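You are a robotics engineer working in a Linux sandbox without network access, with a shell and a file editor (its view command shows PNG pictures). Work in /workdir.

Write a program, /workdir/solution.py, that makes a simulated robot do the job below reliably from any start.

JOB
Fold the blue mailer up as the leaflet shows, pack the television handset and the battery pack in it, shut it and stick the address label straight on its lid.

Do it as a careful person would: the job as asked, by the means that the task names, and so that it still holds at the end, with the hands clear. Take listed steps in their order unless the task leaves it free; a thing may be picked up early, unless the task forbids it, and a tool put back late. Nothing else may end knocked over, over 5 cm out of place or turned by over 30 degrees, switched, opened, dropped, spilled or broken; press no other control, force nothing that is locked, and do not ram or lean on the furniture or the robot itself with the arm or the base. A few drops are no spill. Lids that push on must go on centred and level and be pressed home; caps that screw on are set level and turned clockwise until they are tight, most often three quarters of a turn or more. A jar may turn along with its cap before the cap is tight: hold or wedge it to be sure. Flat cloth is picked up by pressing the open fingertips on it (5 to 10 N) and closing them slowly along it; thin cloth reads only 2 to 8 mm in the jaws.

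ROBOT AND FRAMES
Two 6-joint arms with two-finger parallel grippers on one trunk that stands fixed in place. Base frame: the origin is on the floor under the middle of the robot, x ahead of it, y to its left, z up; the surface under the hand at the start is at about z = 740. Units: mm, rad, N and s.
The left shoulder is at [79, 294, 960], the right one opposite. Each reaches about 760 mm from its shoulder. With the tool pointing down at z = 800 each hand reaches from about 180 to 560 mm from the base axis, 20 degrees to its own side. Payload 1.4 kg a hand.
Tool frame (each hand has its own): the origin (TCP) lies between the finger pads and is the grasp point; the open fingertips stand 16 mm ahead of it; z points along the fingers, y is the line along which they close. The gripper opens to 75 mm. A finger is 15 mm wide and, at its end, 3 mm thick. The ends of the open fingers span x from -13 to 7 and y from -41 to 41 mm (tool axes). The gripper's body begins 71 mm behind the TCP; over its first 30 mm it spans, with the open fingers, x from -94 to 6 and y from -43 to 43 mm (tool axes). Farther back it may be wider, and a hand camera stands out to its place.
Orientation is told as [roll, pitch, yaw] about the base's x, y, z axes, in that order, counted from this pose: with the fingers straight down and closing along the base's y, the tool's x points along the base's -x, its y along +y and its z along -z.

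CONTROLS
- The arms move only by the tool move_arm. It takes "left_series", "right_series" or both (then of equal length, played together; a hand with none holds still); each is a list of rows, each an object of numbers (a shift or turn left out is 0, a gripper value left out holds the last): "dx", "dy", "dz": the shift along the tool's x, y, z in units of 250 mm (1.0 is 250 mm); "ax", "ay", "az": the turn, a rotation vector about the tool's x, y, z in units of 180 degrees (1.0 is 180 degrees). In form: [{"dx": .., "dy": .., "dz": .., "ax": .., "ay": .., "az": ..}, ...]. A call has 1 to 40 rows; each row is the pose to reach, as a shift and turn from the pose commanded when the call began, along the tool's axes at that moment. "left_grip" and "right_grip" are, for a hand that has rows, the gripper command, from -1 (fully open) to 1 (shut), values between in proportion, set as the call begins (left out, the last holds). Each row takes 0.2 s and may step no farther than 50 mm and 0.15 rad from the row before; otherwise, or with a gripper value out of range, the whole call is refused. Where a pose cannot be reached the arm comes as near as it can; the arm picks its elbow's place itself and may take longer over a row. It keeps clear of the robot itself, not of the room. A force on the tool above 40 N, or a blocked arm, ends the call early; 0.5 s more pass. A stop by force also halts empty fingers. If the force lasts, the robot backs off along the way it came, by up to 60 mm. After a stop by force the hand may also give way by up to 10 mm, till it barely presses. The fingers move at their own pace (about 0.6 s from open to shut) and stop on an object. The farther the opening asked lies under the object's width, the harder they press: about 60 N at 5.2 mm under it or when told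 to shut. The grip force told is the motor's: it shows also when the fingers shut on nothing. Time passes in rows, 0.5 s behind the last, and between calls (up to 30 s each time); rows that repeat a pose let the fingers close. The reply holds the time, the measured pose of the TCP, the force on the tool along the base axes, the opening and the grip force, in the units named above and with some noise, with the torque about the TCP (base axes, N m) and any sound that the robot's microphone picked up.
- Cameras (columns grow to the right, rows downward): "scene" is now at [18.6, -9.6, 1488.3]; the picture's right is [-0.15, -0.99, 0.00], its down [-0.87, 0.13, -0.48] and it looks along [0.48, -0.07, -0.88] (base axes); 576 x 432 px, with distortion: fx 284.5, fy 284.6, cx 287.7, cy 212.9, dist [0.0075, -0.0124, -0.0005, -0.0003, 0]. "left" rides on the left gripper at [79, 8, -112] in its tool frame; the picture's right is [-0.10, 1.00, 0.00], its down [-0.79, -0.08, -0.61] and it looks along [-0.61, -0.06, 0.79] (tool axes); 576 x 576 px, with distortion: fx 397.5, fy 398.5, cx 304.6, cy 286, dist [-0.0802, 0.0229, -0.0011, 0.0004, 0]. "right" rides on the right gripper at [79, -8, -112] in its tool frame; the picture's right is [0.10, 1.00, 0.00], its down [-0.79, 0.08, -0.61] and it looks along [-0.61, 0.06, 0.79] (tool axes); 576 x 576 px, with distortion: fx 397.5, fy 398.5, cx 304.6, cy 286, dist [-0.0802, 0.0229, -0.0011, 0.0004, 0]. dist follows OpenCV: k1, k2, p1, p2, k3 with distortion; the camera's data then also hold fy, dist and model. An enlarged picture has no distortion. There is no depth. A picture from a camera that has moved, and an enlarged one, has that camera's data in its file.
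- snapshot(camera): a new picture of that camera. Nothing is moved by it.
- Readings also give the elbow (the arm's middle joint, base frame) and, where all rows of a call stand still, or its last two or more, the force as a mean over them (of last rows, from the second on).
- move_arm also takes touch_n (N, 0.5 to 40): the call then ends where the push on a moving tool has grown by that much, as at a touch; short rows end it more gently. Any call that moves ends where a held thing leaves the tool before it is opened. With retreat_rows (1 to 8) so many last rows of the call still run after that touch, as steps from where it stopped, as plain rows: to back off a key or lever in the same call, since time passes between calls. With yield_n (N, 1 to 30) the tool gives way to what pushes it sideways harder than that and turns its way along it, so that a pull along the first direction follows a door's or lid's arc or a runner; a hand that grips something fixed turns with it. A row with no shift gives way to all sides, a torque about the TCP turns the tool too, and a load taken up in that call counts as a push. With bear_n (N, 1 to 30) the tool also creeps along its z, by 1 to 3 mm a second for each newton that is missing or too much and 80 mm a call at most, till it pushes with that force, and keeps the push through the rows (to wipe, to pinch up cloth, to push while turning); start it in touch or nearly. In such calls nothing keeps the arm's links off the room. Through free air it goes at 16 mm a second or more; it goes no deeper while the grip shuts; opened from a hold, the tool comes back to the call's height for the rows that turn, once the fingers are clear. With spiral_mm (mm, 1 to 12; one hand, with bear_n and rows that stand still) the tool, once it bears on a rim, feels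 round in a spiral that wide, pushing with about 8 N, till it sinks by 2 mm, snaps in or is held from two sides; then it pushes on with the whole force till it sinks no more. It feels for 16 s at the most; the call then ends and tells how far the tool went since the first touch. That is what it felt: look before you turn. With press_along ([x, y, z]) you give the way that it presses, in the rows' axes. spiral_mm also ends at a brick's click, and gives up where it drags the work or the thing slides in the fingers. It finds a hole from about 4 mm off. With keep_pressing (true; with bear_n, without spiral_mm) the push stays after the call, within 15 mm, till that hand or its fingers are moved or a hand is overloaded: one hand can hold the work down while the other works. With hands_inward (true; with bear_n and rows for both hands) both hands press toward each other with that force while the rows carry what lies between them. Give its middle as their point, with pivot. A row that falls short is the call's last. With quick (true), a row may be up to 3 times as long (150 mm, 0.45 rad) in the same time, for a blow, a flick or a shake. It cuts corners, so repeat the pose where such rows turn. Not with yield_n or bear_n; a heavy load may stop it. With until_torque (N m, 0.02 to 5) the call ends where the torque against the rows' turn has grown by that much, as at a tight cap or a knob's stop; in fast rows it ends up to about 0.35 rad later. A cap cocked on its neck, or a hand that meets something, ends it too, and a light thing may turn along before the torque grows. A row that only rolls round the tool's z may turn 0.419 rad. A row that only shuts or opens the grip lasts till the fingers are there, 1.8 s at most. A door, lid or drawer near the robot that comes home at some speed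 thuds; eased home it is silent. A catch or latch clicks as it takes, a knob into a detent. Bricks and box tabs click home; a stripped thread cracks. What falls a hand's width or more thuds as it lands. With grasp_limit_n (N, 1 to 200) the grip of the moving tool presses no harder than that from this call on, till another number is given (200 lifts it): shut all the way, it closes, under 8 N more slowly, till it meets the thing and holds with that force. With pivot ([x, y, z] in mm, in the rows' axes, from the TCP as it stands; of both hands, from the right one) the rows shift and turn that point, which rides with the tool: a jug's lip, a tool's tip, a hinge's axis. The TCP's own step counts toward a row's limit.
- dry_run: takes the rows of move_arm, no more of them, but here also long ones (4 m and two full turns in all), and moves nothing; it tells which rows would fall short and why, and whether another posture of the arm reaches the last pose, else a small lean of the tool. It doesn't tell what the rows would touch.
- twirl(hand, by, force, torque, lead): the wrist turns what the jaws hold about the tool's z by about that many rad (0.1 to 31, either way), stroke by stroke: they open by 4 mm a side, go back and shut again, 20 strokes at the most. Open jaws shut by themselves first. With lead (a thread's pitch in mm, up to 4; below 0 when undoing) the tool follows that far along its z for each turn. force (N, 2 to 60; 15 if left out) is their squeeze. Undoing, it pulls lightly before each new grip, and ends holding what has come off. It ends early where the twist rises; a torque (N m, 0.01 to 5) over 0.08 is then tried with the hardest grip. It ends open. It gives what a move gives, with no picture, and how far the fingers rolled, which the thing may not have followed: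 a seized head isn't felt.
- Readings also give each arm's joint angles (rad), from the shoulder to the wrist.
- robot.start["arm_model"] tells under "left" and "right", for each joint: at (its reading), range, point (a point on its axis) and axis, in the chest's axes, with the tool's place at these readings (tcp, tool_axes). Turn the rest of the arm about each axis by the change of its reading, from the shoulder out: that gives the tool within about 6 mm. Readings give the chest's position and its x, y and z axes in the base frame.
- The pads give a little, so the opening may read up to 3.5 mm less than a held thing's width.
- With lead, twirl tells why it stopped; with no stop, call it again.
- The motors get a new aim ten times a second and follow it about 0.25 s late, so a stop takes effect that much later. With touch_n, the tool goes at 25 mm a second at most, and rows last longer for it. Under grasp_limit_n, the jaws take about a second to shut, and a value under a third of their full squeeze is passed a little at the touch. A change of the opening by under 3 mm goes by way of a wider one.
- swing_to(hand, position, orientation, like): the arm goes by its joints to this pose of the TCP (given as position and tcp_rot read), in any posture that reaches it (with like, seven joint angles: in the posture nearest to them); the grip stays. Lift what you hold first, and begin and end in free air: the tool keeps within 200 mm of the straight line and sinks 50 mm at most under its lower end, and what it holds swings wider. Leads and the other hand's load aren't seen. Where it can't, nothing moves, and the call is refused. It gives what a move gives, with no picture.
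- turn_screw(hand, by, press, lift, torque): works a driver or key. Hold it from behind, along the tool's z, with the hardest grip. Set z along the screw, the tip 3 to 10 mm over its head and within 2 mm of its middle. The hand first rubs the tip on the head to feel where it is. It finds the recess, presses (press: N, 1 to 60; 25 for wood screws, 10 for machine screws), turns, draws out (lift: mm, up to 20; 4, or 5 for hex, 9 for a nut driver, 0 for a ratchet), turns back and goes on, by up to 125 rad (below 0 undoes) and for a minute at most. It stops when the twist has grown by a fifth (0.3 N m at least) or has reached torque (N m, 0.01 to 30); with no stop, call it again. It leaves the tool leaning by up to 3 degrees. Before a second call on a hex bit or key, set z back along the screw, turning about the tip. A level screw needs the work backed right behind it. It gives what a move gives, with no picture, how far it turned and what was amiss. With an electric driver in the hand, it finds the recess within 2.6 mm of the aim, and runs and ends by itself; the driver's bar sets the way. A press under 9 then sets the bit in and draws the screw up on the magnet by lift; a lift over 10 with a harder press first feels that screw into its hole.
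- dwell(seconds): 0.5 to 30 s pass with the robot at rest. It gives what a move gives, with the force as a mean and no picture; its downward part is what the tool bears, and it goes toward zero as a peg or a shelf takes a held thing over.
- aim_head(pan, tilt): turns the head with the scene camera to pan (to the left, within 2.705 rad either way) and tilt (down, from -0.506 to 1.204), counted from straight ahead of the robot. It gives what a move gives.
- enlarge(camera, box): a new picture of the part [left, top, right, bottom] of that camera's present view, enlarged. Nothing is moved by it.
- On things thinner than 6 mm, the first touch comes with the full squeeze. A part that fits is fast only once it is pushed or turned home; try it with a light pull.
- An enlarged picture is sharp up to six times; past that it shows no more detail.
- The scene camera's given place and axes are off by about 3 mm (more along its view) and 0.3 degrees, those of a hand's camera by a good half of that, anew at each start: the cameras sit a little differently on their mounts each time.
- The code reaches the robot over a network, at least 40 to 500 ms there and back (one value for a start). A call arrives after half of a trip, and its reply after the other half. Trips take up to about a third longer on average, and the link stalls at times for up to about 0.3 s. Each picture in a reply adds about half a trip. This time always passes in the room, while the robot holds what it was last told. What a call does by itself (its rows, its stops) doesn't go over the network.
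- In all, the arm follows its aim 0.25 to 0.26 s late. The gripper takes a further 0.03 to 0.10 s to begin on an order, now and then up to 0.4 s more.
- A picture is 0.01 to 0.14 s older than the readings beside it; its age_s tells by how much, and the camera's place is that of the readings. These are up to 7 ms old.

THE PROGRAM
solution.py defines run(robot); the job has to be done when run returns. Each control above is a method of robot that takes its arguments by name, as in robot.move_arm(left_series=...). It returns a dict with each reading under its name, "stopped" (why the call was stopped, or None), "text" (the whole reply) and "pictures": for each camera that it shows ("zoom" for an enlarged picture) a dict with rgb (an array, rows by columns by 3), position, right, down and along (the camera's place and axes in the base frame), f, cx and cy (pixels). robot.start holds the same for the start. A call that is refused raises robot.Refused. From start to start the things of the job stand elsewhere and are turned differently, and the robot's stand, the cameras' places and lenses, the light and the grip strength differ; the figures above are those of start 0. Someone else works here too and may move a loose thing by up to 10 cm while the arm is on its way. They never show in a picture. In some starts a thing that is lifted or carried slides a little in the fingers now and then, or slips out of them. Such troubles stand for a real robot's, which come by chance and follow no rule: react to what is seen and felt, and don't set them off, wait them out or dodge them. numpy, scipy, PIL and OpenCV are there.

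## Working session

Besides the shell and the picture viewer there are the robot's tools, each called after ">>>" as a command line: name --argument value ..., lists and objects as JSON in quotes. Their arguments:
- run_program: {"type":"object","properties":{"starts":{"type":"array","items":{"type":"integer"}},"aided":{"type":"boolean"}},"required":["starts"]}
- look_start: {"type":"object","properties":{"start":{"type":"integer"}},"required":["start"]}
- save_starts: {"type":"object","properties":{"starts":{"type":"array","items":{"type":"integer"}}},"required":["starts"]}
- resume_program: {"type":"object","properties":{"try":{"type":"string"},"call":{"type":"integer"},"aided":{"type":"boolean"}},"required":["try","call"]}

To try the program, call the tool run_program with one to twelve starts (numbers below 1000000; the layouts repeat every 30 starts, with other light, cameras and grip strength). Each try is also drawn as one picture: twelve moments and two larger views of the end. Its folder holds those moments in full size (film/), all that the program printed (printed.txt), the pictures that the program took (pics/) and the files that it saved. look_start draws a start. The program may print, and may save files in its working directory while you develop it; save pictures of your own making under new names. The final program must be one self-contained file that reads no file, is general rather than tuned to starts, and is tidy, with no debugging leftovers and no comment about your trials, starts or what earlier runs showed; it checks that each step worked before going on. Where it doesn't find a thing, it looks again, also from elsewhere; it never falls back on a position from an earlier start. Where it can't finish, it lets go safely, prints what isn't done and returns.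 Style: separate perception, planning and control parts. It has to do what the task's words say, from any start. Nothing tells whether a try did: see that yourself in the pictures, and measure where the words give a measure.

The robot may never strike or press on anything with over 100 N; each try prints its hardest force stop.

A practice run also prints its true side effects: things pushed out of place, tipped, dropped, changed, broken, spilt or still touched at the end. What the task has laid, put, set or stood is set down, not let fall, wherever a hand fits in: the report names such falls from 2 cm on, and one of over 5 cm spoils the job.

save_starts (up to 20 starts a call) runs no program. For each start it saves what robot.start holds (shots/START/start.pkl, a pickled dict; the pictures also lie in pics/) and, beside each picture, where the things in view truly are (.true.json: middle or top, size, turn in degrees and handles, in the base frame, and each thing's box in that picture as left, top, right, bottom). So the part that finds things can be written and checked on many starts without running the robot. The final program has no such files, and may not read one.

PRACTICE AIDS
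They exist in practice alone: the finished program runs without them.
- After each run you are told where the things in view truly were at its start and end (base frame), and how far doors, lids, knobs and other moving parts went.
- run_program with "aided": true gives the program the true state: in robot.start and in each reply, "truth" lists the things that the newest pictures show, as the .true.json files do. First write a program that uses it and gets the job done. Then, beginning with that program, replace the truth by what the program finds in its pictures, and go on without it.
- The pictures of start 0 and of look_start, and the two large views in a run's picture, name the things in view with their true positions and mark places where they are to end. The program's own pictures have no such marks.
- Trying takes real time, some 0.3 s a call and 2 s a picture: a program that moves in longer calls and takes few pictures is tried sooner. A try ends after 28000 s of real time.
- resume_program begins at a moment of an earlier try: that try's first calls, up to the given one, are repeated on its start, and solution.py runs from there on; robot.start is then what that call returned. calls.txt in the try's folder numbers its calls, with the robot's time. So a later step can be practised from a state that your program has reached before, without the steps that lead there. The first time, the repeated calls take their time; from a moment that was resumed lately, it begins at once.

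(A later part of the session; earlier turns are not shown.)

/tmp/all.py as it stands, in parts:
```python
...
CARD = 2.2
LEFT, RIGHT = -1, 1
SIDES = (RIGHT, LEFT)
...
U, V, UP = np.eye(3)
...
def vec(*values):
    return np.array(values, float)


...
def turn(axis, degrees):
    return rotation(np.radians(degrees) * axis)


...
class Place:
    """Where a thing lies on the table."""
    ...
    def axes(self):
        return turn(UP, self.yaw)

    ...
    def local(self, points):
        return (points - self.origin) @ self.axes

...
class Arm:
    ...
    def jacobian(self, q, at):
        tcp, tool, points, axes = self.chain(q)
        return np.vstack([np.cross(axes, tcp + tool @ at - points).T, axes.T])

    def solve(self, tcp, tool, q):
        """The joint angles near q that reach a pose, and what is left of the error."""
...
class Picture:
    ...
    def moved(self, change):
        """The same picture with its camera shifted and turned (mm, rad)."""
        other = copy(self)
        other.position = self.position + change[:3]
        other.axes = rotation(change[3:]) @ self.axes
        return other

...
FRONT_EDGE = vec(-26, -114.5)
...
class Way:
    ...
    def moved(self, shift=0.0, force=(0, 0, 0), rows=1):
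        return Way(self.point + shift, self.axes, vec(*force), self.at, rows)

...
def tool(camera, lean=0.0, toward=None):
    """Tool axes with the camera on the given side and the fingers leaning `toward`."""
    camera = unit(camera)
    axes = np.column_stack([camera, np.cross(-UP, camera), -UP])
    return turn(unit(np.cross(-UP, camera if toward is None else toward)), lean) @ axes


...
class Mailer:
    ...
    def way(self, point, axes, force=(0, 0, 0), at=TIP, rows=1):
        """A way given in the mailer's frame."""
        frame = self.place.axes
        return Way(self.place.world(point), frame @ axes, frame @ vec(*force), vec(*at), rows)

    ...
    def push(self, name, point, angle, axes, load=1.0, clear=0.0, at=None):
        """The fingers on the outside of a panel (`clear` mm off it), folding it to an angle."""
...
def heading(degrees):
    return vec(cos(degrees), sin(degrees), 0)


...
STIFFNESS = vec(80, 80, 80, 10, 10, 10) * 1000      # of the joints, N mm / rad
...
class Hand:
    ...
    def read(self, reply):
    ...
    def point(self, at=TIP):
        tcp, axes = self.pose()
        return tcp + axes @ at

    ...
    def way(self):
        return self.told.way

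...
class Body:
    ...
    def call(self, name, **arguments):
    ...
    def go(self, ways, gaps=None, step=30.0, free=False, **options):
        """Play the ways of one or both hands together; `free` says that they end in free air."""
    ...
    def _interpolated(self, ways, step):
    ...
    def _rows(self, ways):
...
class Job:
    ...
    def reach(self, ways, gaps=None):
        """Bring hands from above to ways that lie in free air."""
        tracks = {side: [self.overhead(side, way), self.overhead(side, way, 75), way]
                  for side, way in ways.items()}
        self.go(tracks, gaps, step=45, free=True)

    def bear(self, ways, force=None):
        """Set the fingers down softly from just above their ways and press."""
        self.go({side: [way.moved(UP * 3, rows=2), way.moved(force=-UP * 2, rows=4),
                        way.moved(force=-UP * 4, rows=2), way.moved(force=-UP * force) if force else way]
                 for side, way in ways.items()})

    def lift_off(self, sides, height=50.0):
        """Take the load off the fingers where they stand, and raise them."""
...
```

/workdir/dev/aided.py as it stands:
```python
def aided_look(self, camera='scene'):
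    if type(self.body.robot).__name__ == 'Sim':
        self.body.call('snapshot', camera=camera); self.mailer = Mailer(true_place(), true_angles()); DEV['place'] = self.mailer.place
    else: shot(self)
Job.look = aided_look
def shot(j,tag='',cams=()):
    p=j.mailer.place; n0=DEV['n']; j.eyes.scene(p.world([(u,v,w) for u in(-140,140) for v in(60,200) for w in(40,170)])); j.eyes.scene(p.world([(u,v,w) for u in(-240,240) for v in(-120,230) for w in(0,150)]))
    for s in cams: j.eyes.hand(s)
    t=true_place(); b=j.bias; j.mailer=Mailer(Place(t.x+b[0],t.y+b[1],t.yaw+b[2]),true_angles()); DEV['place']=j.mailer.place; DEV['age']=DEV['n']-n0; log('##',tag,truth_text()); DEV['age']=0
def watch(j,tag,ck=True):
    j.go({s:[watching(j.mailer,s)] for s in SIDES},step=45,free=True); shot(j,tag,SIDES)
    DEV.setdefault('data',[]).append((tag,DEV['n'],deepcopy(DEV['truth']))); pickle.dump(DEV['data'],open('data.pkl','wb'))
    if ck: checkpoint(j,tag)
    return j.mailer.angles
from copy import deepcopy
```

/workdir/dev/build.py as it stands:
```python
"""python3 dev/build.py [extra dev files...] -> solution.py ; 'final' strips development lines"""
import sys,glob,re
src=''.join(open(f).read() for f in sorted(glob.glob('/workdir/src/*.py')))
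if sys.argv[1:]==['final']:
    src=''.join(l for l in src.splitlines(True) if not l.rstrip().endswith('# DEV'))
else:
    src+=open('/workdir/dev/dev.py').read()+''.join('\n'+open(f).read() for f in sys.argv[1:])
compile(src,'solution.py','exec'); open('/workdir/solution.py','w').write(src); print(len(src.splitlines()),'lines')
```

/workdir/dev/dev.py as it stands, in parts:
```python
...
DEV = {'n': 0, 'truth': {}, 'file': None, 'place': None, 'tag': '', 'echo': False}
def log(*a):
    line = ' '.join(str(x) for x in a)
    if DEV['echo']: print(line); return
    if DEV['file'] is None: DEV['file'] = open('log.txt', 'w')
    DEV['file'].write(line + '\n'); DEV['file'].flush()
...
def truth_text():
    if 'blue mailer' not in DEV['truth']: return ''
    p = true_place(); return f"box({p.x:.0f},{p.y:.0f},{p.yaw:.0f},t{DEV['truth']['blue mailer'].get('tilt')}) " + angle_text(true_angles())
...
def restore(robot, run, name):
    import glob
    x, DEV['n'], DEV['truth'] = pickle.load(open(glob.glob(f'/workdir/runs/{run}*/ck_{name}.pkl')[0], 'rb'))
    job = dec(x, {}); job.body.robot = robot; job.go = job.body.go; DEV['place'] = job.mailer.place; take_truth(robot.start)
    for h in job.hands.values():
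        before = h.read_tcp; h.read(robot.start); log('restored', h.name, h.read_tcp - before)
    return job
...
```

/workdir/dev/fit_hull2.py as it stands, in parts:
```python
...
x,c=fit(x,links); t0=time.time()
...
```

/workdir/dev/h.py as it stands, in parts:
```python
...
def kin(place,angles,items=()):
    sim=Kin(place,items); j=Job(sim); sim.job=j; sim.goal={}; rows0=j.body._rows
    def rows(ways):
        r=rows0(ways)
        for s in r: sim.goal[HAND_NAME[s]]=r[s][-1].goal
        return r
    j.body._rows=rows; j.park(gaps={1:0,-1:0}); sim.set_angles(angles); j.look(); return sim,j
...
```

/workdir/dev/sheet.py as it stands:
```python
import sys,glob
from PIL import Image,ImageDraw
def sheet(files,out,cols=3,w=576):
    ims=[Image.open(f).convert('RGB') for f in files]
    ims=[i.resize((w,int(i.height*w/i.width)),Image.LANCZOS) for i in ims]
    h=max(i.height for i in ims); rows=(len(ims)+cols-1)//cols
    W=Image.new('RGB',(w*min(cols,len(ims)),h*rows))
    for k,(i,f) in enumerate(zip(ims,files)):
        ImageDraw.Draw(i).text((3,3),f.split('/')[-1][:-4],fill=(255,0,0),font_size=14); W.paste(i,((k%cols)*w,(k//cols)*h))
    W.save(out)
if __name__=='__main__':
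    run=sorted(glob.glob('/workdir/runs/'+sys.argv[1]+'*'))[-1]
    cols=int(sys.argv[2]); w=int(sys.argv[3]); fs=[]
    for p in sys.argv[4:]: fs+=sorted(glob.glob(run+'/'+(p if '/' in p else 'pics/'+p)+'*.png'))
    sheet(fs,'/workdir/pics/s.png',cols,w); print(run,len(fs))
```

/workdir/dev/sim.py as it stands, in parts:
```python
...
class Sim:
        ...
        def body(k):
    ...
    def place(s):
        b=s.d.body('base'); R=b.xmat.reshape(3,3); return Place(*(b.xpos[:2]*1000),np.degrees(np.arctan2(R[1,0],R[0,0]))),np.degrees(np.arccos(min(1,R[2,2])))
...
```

>>> resume_program --try "046_start19" --call 124 --aided true

```text
start 19: the program ran to its end; ended at 290 s after 33 calls; force stops 0; side effects: none; picture: runs/047_start19/film.png
truly, at the start (base frame, mm): blue mailer middle [344.0, -33.0, 741.0], turned -100.0 degrees; television handset middle [586.0, 404.0, 749.0], turned -23.0 degrees; blue mailer inside top [348.0, -34.0, 743.0], turned -100.0 degrees; battery pack middle [577.0, 236.0, 748.0], turned 178.0 degrees; address label middle [426.0, -299.0, 815.0], turned -80.0 degrees; blue mailer right outer wall middle [321.0, -160.0, 741.0], turned to -0.0 degrees (shut 90.0, open 0.0); blue mailer right front ear middle [241.0, -135.0, 741.0], turned to -0.0 degrees (shut 90.0, open 0.0); blue mailer right wall top middle [315.0, -193.0, 741.0], turned to 0.0 degrees (shut 90.0, open 0.0); blue mailer front wall middle [261.0, -18.0, 741.0], turned to -0.0 degrees (shut 90.0, open 0.0); blue mailer right back ear middle [405.0, -165.0, 741.0], turned to 0.0 degrees (shut 90.0, open 0.0); blue mailer right inner wall middle [310.0, -226.0, 741.0], turned to 0.0 degrees (shut 90.0, open 0.0); blue mailer back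 wall middle [427.0, -48.0, 741.0], turned to -0.0 degrees (shut 90.0, open 0.0); blue mailer left front ear middle [283.0, 98.0, 741.0], turned to -0.0 degrees (shut 90.0, open 0.0); blue mailer left inner wall middle [379.0, 160.0, 741.0], turned to 0.0 degrees (shut 90.0, open 0.0); blue mailer left wall top middle [373.0, 127.0, 741.0], turned to 0.0 degrees (shut 90.0, open 0.0); blue mailer left outer wall middle [367.0, 94.0, 741.0], turned to -0.0 degrees (shut 90.0, open 0.0)
truly, at the end (base frame, mm): blue mailer middle [419.0, 72.0, 741.0], turned -89.0 degrees; television handset middle [586.0, 404.0, 749.0], turned -23.0 degrees; blue mailer inside top [423.0, 72.0, 743.0], turned -89.0 degrees; battery pack middle [577.0, 236.0, 748.0], turned 178.0 degrees; address label middle [426.0, -299.0, 815.0], turned -80.0 degrees; blue mailer back wall middle [478.0, 73.0, 772.0], turned to 80.5 degrees (shut 90.0, open 0.0); blue mailer front wall middle [335.0, 70.0, 742.0], turned to 0.0 degrees (shut 90.0, open 0.0); blue mailer lid middle [519.0, 74.0, 840.0], turned to -33.9 degrees (shut 90.0, open 0.0); blue mailer right back ear middle [486.0, -45.0, 769.0], turned to -14.3 degrees (shut 90.0, open 0.0); blue mailer right outer wall middle [421.0, -57.0, 742.0], turned to 0.2 degrees (shut 90.0, open 0.0); blue mailer right lid wing middle [515.0, -34.0, 847.0], turned to 24.7 degrees (shut 90.0, open 0.0); blue mailer left front ear middle [334.0, 189.0, 742.0], turned to 0.2 degrees (shut 90.0, open 0.0); blue mailer right front ear middle [338.0, -48.0, 742.0], turned to 0.2 degrees (shut 90.0, open 0.0); blue mailer right wall top middle [422.0, -91.0, 742.0], turned to 0.6 degrees (shut 90.0, open 0.0); blue mailer left back ear middle [482.0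, 191.0, 769.0], turned to -14.3 degrees (shut 90.0, open 0.0); blue mailer left outer wall middle [417.0, 201.0, 742.0], turned to 0.1 degrees (shut 90.0, open 0.0)
truly, parts that move: blue mailer right outer wall turns from 90 (shut) to 0 (open) degrees: -0 at the start, -0.1 to 0.2 on the way, 0.2 at the end; blue mailer right front ear turns from 90 (shut) to 0 (open) degrees: -0 at the start, -0 to 0.2 on the way, 0.2 at the end; blue mailer right wall top turns from 90 (shut) to 0 (open) degrees: 0 at the start, 0 to 0.6 on the way, 0.6 at the end; blue mailer front wall turns from 90 (shut) to 0 (open) degrees: -0 at the start, -0 to 0.2 on the way, 0 at the end; blue mailer right back ear turns from 90 (shut) to 0 (open) degrees: 0 at the start, -14.4 to 0 on the way, -14.3 at the end; blue mailer right inner wall turns from 90 (shut) to 0 (open) degrees: 0 at the start, 0 to 0 on the way, -0 at the end; blue mailer back wall turns from 90 (shut) to 0 (open) degrees: -0 at the start, -0 to 80.8 on the way, 80.5 at the end; blue mailer left front ear turns from 90 (shut) to 0 (open) degrees: -0 at the start, -0 to 0.2 on the way, 0.2 at the end
```

```bash
cd /workdir && cut -c1-150 runs/047*/log.txt; python3 - <<'EOF'
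import glob,sys
sys.path.insert(0,'dev')
from sheet import sheet
from PIL import Image
fs=[f for f in sorted(glob.glob('runs/047*/pics/*zoom.png')) if Image.open(f).size[0]==Image.open(f).size[1]]
sheet(fs[:12],'pics/s.png',6,260)
EOF
```

```text
restored right [0.4 0.2 0.1]
restored left [-0.2  0.5 -0.7]
    down [ -29.  -129.2   -2. ] [-3. -1.  9.] box(418,72,-89,t0) B=81 L=-34 Rbe=-14 Rw=25 Lbe=-14
    press [ -29.3 -108.9   -0.2] [ -2. -13.   5.] box(419,72,-89,t0) B=81 L=-34 Rbe=-14 Rw=25 Lbe=-14
    ease [ -29.  -109.2    0.3] [-1. -9.  1.] box(419,72,-89,t0) B=81 L=-34 Rbe=-14 Rw=25 Lbe=-14
    3 [ -3.  -50.1  30.9] [ 3.  4. -1.] box(419,72,-89,t0) B=81 L=-34 Rbe=-14 Rw=25 Lbe=-14
    7 [ -3.5 -48.6  32.8] [ 1.  1. -2.] box(419,72,-89,t0) B=81 L=-34 Rbe=-14 Rw=25 Lbe=-14
    14 [ -5.8 -49.6  38. ] [ 1. -1. -1.] box(419,72,-89,t0) B=81 L=-34 Rbe=-14 Rw=25 Lbe=-14
##  box(419,72,-89,t0) B=81 L=-34 Rbe=-14 Rw=25 Lbe=-14
    down [ -27.9 -128.1   -0.8] [-2. -2. 10.] box(419,72,-89,t0) B=81 L=-34 Rbe=-14 Rw=25 Lbe=-14
    press [-12.  -57.8  23.7] [ 0. -1.  0.] box(419,72,-89,t0) B=81 L=-34 Rbe=-14 Rw=25 Lbe=-14
    ease [-10.7 -57.8  24.7] [-0. -1. -1.] box(419,72,-89,t0) B=81 L=-34 Rbe=-14 Rw=25 Lbe=-14
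    3 [ -7.8 -54.3  34. ] [-1.  1. -2.] box(419,72,-89,t0) B=81 L=-34 Rbe=-14 Rw=25 Lbe=-14
    7 [ -8.6 -55.7  37.8] [-0. -0. -2.] box(419,72,-89,t0) B=81 L=-34 Rbe=-14 Rw=25 Lbe=-14
    14 [ -8.6 -54.5  44.6] [-1. -1. -1.] box(419,72,-89,t0) B=81 L=-34 Rbe=-14 Rw=25 Lbe=-14
##  box(419,72,-89,t0) B=81 L=-34 Rbe=-14 Rw=25 Lbe=-14
real time 90
```

View /workdir/pics/s.png

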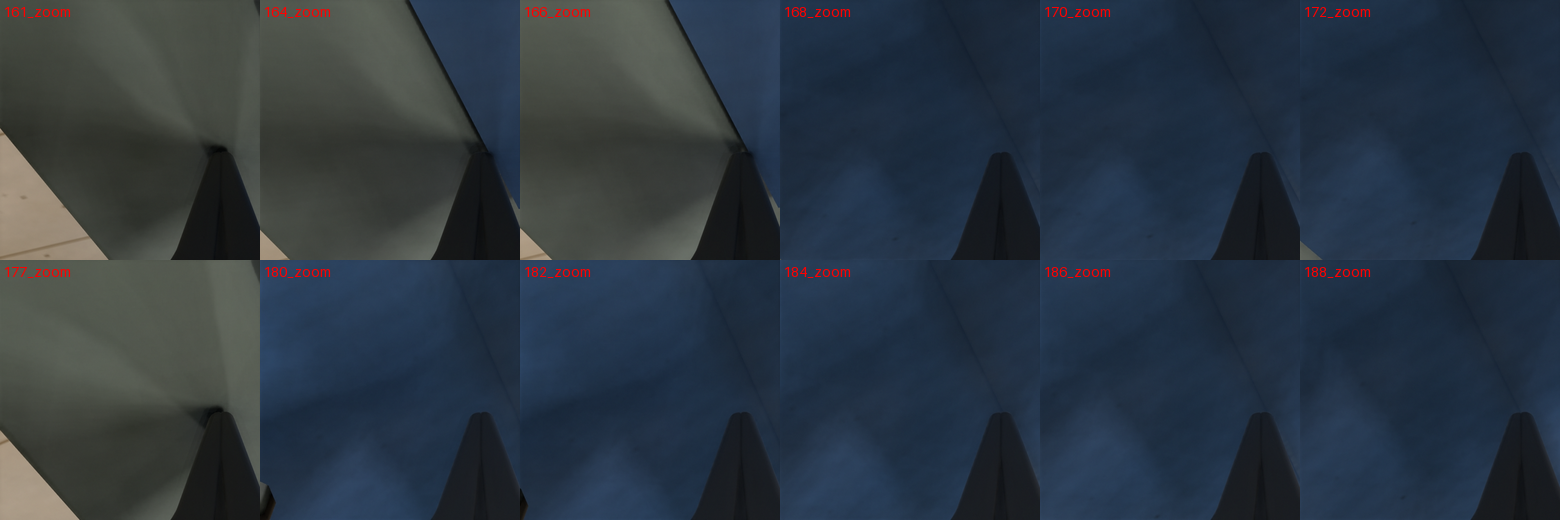

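```bash
cd /workdir && cat > dev/r4.py <<'EOF'
def peek(j,side,tag,half=70,pic=True):
    h=j.hands[side]; c={LEFT:(296,222),RIGHT:(296,222)}[side]
    if pic: j.body.call('enlarge',camera=h.name,box=[c[0]-half,c[1]-half,c[0]+half,c[1]+half])
    P=j.mailer.place; log('   ',tag,P.local(h.point(h.way.at)).round(1),(h.force@P.axes).round(),truth_text())
@guarded
def run(robot):
    DEV['quiet']=('scene','hand','park','checkpoint','lift_off','bear','watch','calibrate','reach','peek','run')
    j=restore(robot,'046','shift'); m=j.mailer; gap=24
    holder=m.way((10,8,CARD),tool(heading(-14),27,-U),(0,-1,-18)); inward=m.place.axes@V
    for k,(f,thrust,top) in enumerate(((10,6,(3,7,14)),(24,5,(3,7,14)),(15,5,(7,20,35,50)))):
        m=j.mailer; axes=turn(U,f)@turn(V,-22)@tool(heading(180)); at=vec(7,-gap/2,16)
        def w(a,th):
            x=m.push('front',FRONT_EDGE,a,axes,at=at); return x.moved(force=x.force+m.place.axes@turn(U,-a)@V*th)
        out=w(0,0).moved(-9*inward-UP)
        if k==0:
            j.reach({LEFT:out.moved(UP*14),RIGHT:holder.moved(UP*14)},{LEFT:gap,RIGHT:0}); j.bear({RIGHT:holder})
        else: j.go({LEFT:[out.moved(UP*14)]},free=True)
        j.bear({LEFT:out},4); peek(j,LEFT,'down',pic=k<2)
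        j.go({LEFT:[w(0,thrust).moved(force=w(0,thrust).force+2*inward-3*UP,rows=6)]}); peek(j,LEFT,'press')
        j.go({LEFT:[replace(w(0,thrust),rows=4)]}); peek(j,LEFT,'ease')
        for a in top:
            j.go({LEFT:[replace(w(a,thrust),rows=3+3*(k==2))]}); peek(j,LEFT,a)
        j.go({LEFT:[w(a*.7,0).moved(-4*inward),w(0,0).moved(-10*inward+(12+10*k)*UP)]}); shot(j)
    j.lift_off(SIDES)
EOF
python3 dev/build.py dev/aided.py dev/r4.py; cat > dev/zs.py <<'EOF'
import glob,sys
sys.path.insert(0,'/workdir/dev')
from sheet import sheet
from PIL import Image
fs=[f for f in sorted(glob.glob(f'/workdir/runs/{sys.argv[1]}*/pics/*zoom.png')) if Image.open(f).size[0]==Image.open(f).size[1]]
sheet(fs[:int(sys.argv[4]) if len(sys.argv)>4 else 99],'/workdir/pics/s.png',int(sys.argv[2]),int(sys.argv[3]))
EOF
```

```text
1539 lines
```

>>> resume_program --try "046_start19" --call 124 --aided true

```text
start 19: the program ran to its end; ended at 260 s after 5 calls; force stops 1, the hardest at 40 N; side effects: order is still touched; order front is still touched; picture: runs/048_start19/film.png
truly, at the start (base frame, mm): blue mailer middle [344.0, -33.0, 741.0], turned -100.0 degrees; television handset middle [586.0, 404.0, 749.0], turned -23.0 degrees; blue mailer inside top [348.0, -34.0, 743.0], turned -100.0 degrees; battery pack middle [577.0, 236.0, 748.0], turned 178.0 degrees; address label middle [426.0, -299.0, 815.0], turned -80.0 degrees; blue mailer right outer wall middle [321.0, -160.0, 741.0], turned to -0.0 degrees (shut 90.0, open 0.0); blue mailer right front ear middle [241.0, -135.0, 741.0], turned to -0.0 degrees (shut 90.0, open 0.0); blue mailer right wall top middle [315.0, -193.0, 741.0], turned to 0.0 degrees (shut 90.0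, open 0.0); blue mailer front wall middle [261.0, -18.0, 741.0], turned to -0.0 degrees (shut 90.0, open 0.0); blue mailer right back ear middle [405.0, -165.0, 741.0], turned to 0.0 degrees (shut 90.0, open 0.0); blue mailer right inner wall middle [310.0, -226.0, 741.0], turned to 0.0 degrees (shut 90.0, open 0.0); blue mailer back wall middle [427.0, -48.0, 741.0], turned to -0.0 degrees (shut 90.0, open 0.0); blue mailer left front ear middle [283.0, 98.0, 741.0], turned to -0.0 degrees (shut 90.0, open 0.0); blue mailer left inner wall middle [379.0, 160.0, 741.0], turned to 0.0 degrees (shut 90.0, open 0.0); blue mailer left wall top middle [373.0, 127.0, 741.0], turned to 0.0 degrees (shut 90.0, open 0.0); blue mailer left outer wall middle [367.0, 94.0, 741.0], turned to -0.0 degrees (shut 90.0, open 0.0)
truly, at the end (base frame, mm): blue mailer middle [418.0, 72.0, 741.0], turned -89.0 degrees; television handset middle [586.0, 404.0, 749.0], turned -23.0 degrees; blue mailer inside top [422.0, 72.0, 743.0], turned -89.0 degrees; battery pack middle [577.0, 236.0, 748.0], turned 178.0 degrees; address label middle [426.0, -299.0, 815.0], turned -80.0 degrees; blue mailer front wall middle [334.0, 70.0, 742.0], turned to 0.0 degrees (shut 90.0, open 0.0); blue mailer back wall middle [477.0, 73.0, 772.0], turned to 80.7 degrees (shut 90.0, open 0.0); blue mailer left front ear middle [333.0, 189.0, 742.0], turned to 0.2 degrees (shut 90.0, open 0.0); blue mailer right outer wall middle [421.0, -57.0, 742.0], turned to 0.1 degrees (shut 90.0, open 0.0); blue mailer right back ear middle [485.0, -45.0, 769.0], turned to -14.3 degrees (shut 90.0, open 0.0); blue mailer lid middle [518.0, 74.0, 840.0], turned to -33.9 degrees (shut 90.0, open 0.0); blue mailer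 right front ear middle [338.0, -48.0, 742.0], turned to 0.2 degrees (shut 90.0, open 0.0); blue mailer right wall top middle [422.0, -91.0, 742.0], turned to 0.6 degrees (shut 90.0, open 0.0); blue mailer left outer wall middle [416.0, 201.0, 742.0], turned to 0.1 degrees (shut 90.0, open 0.0); blue mailer right lid wing middle [514.0, -34.0, 847.0], turned to 24.6 degrees (shut 90.0, open 0.0); blue mailer left back ear middle [481.0, 191.0, 769.0], turned to -14.3 degrees (shut 90.0, open 0.0)
truly, parts that move: blue mailer right outer wall turns from 90 (shut) to 0 (open) degrees: -0 at the start, -0 to 0.1 on the way, 0.1 at the end; blue mailer right front ear turns from 90 (shut) to 0 (open) degrees: -0 at the start, -0 to 0.2 on the way, 0.2 at the end; blue mailer right wall top turns from 90 (shut) to 0 (open) degrees: 0 at the start, 0 to 0.6 on the way, 0.6 at the end; blue mailer front wall turns from 90 (shut) to 0 (open) degrees: -0 at the start, -0 to 0.2 on the way, 0 at the end; blue mailer right back ear turns from 90 (shut) to 0 (open) degrees: 0 at the start, -14.3 to 0 on the way, -14.3 at the end; blue mailer right inner wall turns from 90 (shut) to 0 (open) degrees: 0 at the start, 0 to 0 on the way, -0 at the end; blue mailer back wall turns from 90 (shut) to 0 (open) degrees: -0 at the start, -0 to 80.8 on the way, 80.7 at the end; blue mailer left front ear turns from 90 (shut) to 0 (open) degrees: -0 at the start, -0 to 0.2 on the way, 0.2 at the end
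EXC Setback('the move was stopped: stopped in row 5 (left hand): the force on the tool passed its limit at 40 N (the readings are from after the stop); th
```

```bash
cd /workdir && cut -c1-150 runs/048*/log.txt | sed 's/B=8.*//'; python3 dev/zs.py 048 6 240
```

```text
restored right [0.4 0.2 0.1]
restored left [-0.2  0.5 -0.7]
    down [ -30.5 -129.2   -1.4] [-3. -1. 11.] box(418,72,-89,t0) 
[129] run<run t=260 |r[10  6  4] F[0 1 3] g0 |l[ -23 -103    4] F[1 0 1] g24
      > stopped in row 5 (left hand): the force on the tool passed its limit at 40 N (the readings are from after the stop); the commanded pose is now
Traceback (most recent call last):
  File "solution.py", line 1438, in run
    try: f(robot)
         ~^^^^^^^
  File "solution.py", line 1534, in run
    j.go({LEFT:[w(0,thrust).moved(force=w(0,thrust).force+2*inward-3*UP,rows=6)]}); peek(j,LEFT,'press')
    ~~~~^^^^^^^^^^^^^^^^^^^^^^^^^^^^^^^^^^^^^^^^^^^^^^^^^^^^^^^^^^^^^^^^^^^^^^^^^^
  File "solution.py", line 1009, in go
    raise Setback(f"the move was stopped: {reply['stopped']}")
<run_path>.Setback: the move was stopped: stopped in row 5 (left hand): the force on the tool passed its limit at 40 N (the readings are from after th

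real time 25
```

View /workdir/pics/s.png

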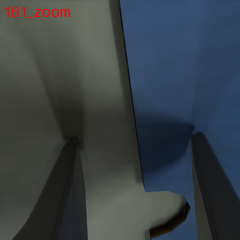

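```bash
cd /workdir && grep -h "stopped" runs/048*/log.txt | tail -1 | cut -c100-700; cat > /tmp/t6.py <<'EOF'
exec(open('/workdir/dev/h.py').read())
sim,j=kin(Place(418,72,-89),{'back':81,'lid':-34,'front':0}); m=j.mailer; gap=24; inward=m.place.axes@V
axes=turn(U,10)@turn(V,-22)@tool(heading(180)); at=vec(7,-gap/2,16)
def w(a,th):
    x=m.push('front',FRONT_EDGE,a,axes,at=at); return x.moved(force=x.force+m.place.axes@turn(U,-a)@V*th)
out=w(0,0).moved(-9*inward-UP); j.reach({LEFT:out.moved(UP*14)}); j.bear({LEFT:out},4); h=j.hands[LEFT]
print(np.degrees(h.told.goal),m.place.local(h.told.tcp))
rows=j.body._rows(j.body._interpolated({LEFT:[w(0,6).moved(force=w(0,6).force+2*inward-3*UP,rows=6)]},30))[LEFT]
for r in rows: print(m.place.local(r.tcp),r.way.force,np.degrees(h.arm.solve(r.tcp,r.axes,r.goal)[0]-r.goal))
J=h.arm.jacobian(h.told.goal,at); C=J[:3]@np.diag(1/STIFFNESS)@J[:3].T; print((m.place.axes.T@C@m.place.axes).round(2).tolist(),np.linalg.eigvalsh(C).round(2).tolist())
print(np.linalg.svd(h.arm.jacobian(h.told.goal,np.zeros(3))*np.r_[1,1,1,200,200,200][:,None])[1])
EOF
python3 /tmp/t6.py
```

```text
d its limit at 40 N (the readings are from after the stop); the commanded pose is now the measured one
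[3] reach<<module> t=0 |l[ -20 -112   17] F[0 2 5] g75 box(418,72,-89,t0) B=81 L=-34
[4] bear<<module> t=0 |l[ -20 -112    3] F[0 2 9] g75
[ 40.8  21.2 139.4  -2.7  80.1 -48.3] [ -38.4 -129.5    5.3]
[ -31.7 -113.    11.6] [ 1.3  0.  -3.8] [-0.2  1.4  0.  -0.3  1.2 -0.2]
[-27.3 -98.8  17.2] [ 2.7  0.  -3.7] [-0.6  1.2 -0.8 -1.4  2.  -1. ]
[-24.4 -87.4  21.8] [ 4.   0.1 -3.5] [-0.8  1.  -1.2 -2.9  2.8 -1.5]
[-21.  -76.   26.9] [ 5.3  0.1 -3.3] [-1.   0.8 -1.6 -4.4  3.6 -1.9]
[-17.9 -64.7  32.4] [ 6.7  0.1 -3.2] [-1.2  0.6 -1.9 -6.   4.4 -2.3]
[-15.  -53.5  38.3] [ 8.   0.1 -3. ] [-1.4  0.4 -2.3 -7.5  5.2 -2.7]
[-15.  -53.5  38.3] [ 8.   0.1 -3. ] [-1.4  0.4 -2.3 -7.5  5.2 -2.7]
[[6.95, 2.56, 2.29], [2.56, 7.83, 2.54], [2.29, 2.54, 1.86]] [0.61, 4.79, 11.24]
[717.5 430.6 225.3 175.3 115.2  85.2]
```

```bash
cd /workdir && python3 - <<'EOF'
s=open('dev/r4.py').read()
s=s.replace("moved(-9*inward-UP)","moved(-6*inward-UP)").replace("j.bear({LEFT:out},4)","j.bear({LEFT:out},2)")
s=s.replace("j.go({LEFT:[w(0,thrust).moved(force=w(0,thrust).force+2*inward-3*UP,rows=6)]}); peek(j,LEFT,'press')",
"""j.go({LEFT:[w(0,0).moved(force=3*inward-1.5*UP,rows=10)]}); peek(j,LEFT,'slide',pic=k<2)
        j.go({LEFT:[w(0,thrust).moved(force=w(0,thrust).force-1.5*UP,rows=6)]}); peek(j,LEFT,'press',pic=k<2)""").replace("peek(j,LEFT,'ease')","peek(j,LEFT,'ease',pic=k==2)")
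open('dev/r4.py','w').write(s)
EOF
python3 dev/build.py dev/aided.py dev/r4.py
```

```text
1540 lines
```

>>> resume_program --try "046_start19" --call 124 --aided true

```text
start 19: the program ran to its end; ended at 324 s after 54 calls; force stops 0; side effects: none; picture: runs/049_start19/film.png
truly, at the start (base frame, mm): blue mailer middle [344.0, -33.0, 741.0], turned -100.0 degrees; television handset middle [586.0, 404.0, 749.0], turned -23.0 degrees; blue mailer inside top [348.0, -34.0, 743.0], turned -100.0 degrees; battery pack middle [577.0, 236.0, 748.0], turned 178.0 degrees; address label middle [426.0, -299.0, 815.0], turned -80.0 degrees; blue mailer right outer wall middle [321.0, -160.0, 741.0], turned to -0.0 degrees (shut 90.0, open 0.0); blue mailer right front ear middle [241.0, -135.0, 741.0], turned to -0.0 degrees (shut 90.0, open 0.0); blue mailer right wall top middle [315.0, -193.0, 741.0], turned to 0.0 degrees (shut 90.0, open 0.0); blue mailer front wall middle [261.0, -18.0, 741.0], turned to -0.0 degrees (shut 90.0, open 0.0); blue mailer right back ear middle [405.0, -165.0, 741.0], turned to 0.0 degrees (shut 90.0, open 0.0); blue mailer right inner wall middle [310.0, -226.0, 741.0], turned to 0.0 degrees (shut 90.0, open 0.0); blue mailer back wall middle [427.0, -48.0, 741.0], turned to -0.0 degrees (shut 90.0, open 0.0); blue mailer left front ear middle [283.0, 98.0, 741.0], turned to -0.0 degrees (shut 90.0, open 0.0); blue mailer left inner wall middle [379.0, 160.0, 741.0], turned to 0.0 degrees (shut 90.0, open 0.0); blue mailer left wall top middle [373.0, 127.0, 741.0], turned to 0.0 degrees (shut 90.0, open 0.0); blue mailer left outer wall middle [367.0, 94.0, 741.0], turned to -0.0 degrees (shut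 90.0, open 0.0)
truly, at the end (base frame, mm): blue mailer middle [419.0, 72.0, 741.0], turned -89.0 degrees; television handset middle [586.0, 404.0, 749.0], turned -23.0 degrees; blue mailer inside top [423.0, 72.0, 743.0], turned -89.0 degrees; battery pack middle [577.0, 236.0, 748.0], turned 178.0 degrees; address label middle [426.0, -299.0, 815.0], turned -80.0 degrees; blue mailer back wall middle [478.0, 73.0, 772.0], turned to 80.8 degrees (shut 90.0, open 0.0); blue mailer lid middle [518.0, 74.0, 840.0], turned to -33.9 degrees (shut 90.0, open 0.0); blue mailer front wall middle [334.0, 70.0, 742.0], turned to 1.0 degrees (shut 90.0, open 0.0); blue mailer right back ear middle [485.0, -45.0, 769.0], turned to -14.3 degrees (shut 90.0, open 0.0); blue mailer right outer wall middle [421.0, -57.0, 742.0], turned to 0.1 degrees (shut 90.0, open 0.0); blue mailer right lid wing middle [514.0, -34.0, 847.0], turned to 24.7 degrees (shut 90.0, open 0.0); blue mailer left front ear middle [333.0, 189.0, 742.0], turned to 0.2 degrees (shut 90.0, open 0.0); blue mailer right front ear middle [338.0, -48.0, 742.0], turned to 0.1 degrees (shut 90.0, open 0.0); blue mailer left back ear middle [481.0, 191.0, 769.0], turned to -14.3 degrees (shut 90.0, open 0.0); blue mailer right wall top middle [422.0, -91.0, 742.0], turned to 0.6 degrees (shut 90.0, open 0.0); blue mailer left outer wall middle [416.0, 201.0, 742.0], turned to 0.0 degrees (shut 90.0, open 0.0)
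truly, parts that move: blue mailer right outer wall turns from 90 (shut) to 0 (open) degrees: -0 at the start, -0 to 0.1 on the way, 0.1 at the end; blue mailer right front ear turns from 90 (shut) to 0 (open) degrees: -0 at the start, -0 to 0.2 on the way, 0.1 at the end; blue mailer right wall top turns from 90 (shut) to 0 (open) degrees: 0 at the start, 0 to 0.6 on the way, 0.6 at the end; blue mailer front wall turns from 90 (shut) to 0 (open) degrees: -0 at the start, -0 to 3.3 on the way, 1 at the end; blue mailer right back ear turns from 90 (shut) to 0 (open) degrees: 0 at the start, -14.3 to 0 on the way, -14.3 at the end; blue mailer right inner wall turns from 90 (shut) to 0 (open) degrees: 0 at the start, 0 to 0 on the way, -0 at the end; blue mailer back wall turns from 90 (shut) to 0 (open) degrees: -0 at the start, -0 to 80.8 on the way, 80.8 at the end; blue mailer left front ear turns from 90 (shut) to 0 (open) degrees: -0 at the start, -0 to 0.2 on the way, 0.2 at the end
```

```bash
cd /workdir && cut -c1-150 runs/049*/log.txt | sed 's/B=8.*//' | grep -v '^  File\|^    [a-z~]*[.:^ ][a-zA-Z^]'; python3 dev/zs.py 049 6 240
```

```text
restored right [0.4 0.2 0.1]
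restored left [-0.2  0.5 -0.7]
    down [ -30.7 -125.9   -1.2] [-2. -2.  9.] box(418,72,-89,t0) 
    slide [ -28.9 -112.9   -0.8] [-1. -4.  3.] box(418,72,-89,t0) 
    press [ -29.4 -111.5   -0.4] [-2. -7.  0.] box(418,72,-89,t0) 
    ease [ -29.1 -111.2   -0.3] [-1. -5.  2.] box(418,72,-89,t0) 
    3 [ -28.9 -110.5    3.6] [ 0. -4. -3.] box(418,72,-89,t0) F=3 
    7 [-10.5 -70.6  25.6] [ 1. -1. -2.] box(418,72,-89,t0) 
[138] run<run t=272 |l[ -3 -54  40] F[ 1 -1 -2] g24
      > left hand out of reach, approached as far as the arm can: row 3 (row 3: the arm would meet the other arm; short by 5.0 mm and 0.0 rad) box(418
    14 [ -8.2 -64.5  33.3] [ 1. -1. -2.] box(418,72,-89,t0) 
##  box(418,72,-89,t0) 
[144] settle<run t=278 |l[ -19 -110   22] F[ 1  1 -2] g24
    down [ -27.8 -122.6    0.2] [-3. -3. 10.] box(418,72,-89,t0) 
    slide [ -26.8 -112.     0.8] [-2. -5.  3.] box(418,72,-89,t0) 
    press [ -26.8 -111.5    1. ] [-1. -5.  2.] box(419,72,-89,t0) 
    ease [ -26.8 -111.     1.1] [-2. -6.  2.] box(419,72,-89,t0) 
    3 [-12.5 -85.3  23.1] [ 1.  0. -2.] box(419,72,-89,t0) 
    7 [-11.1 -79.7  30.8] [ 0. -1. -2.] box(419,72,-89,t0) 
    14 [-11.1 -77.6  39.4] [-0. -1. -2.] box(419,72,-89,t0) 
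##  box(419,72,-89,t0) 
    down [ -29.8 -124.1   -0.8] [-2. -3.  8.] box(419,72,-89,t0) 
    slide [ -27. -113.    0.] [-1. -4.  1.] box(419,72,-89,t0) 
    press [ -27.  -111.9    0.3] [-2. -7.  1.] box(419,72,-89,t0) 
    ease [ -27.  -111.5    0.5] [-0. -6. -0.] box(419,72,-89,t0) 
    7 [-14.2 -80.8  25.1] [-1.  0. -1.] box(419,72,-89,t0) 
    20 [-11.4 -71.5  42.6] [ 1. -0. -1.] box(419,72,-89,t0) 
    35 [-15.1 -63.5  55.7] [ 1.  0. -1.] box(419,72,-89,t0) 
[173] run<run t=319 |l[-12 -48  69] F[ 1 -1 -3] g24
      > left hand out of reach, approached as far as the arm can: row 5 (row 5: the arm would meet the other arm; short by 4.0 mm and 0.0 rad) box(419
    50 [-17.  -57.9  61.6] [ 1. -1. -3.] box(419,72,-89,t0) 
##  box(419,72,-89,t0) 
real time 167
```

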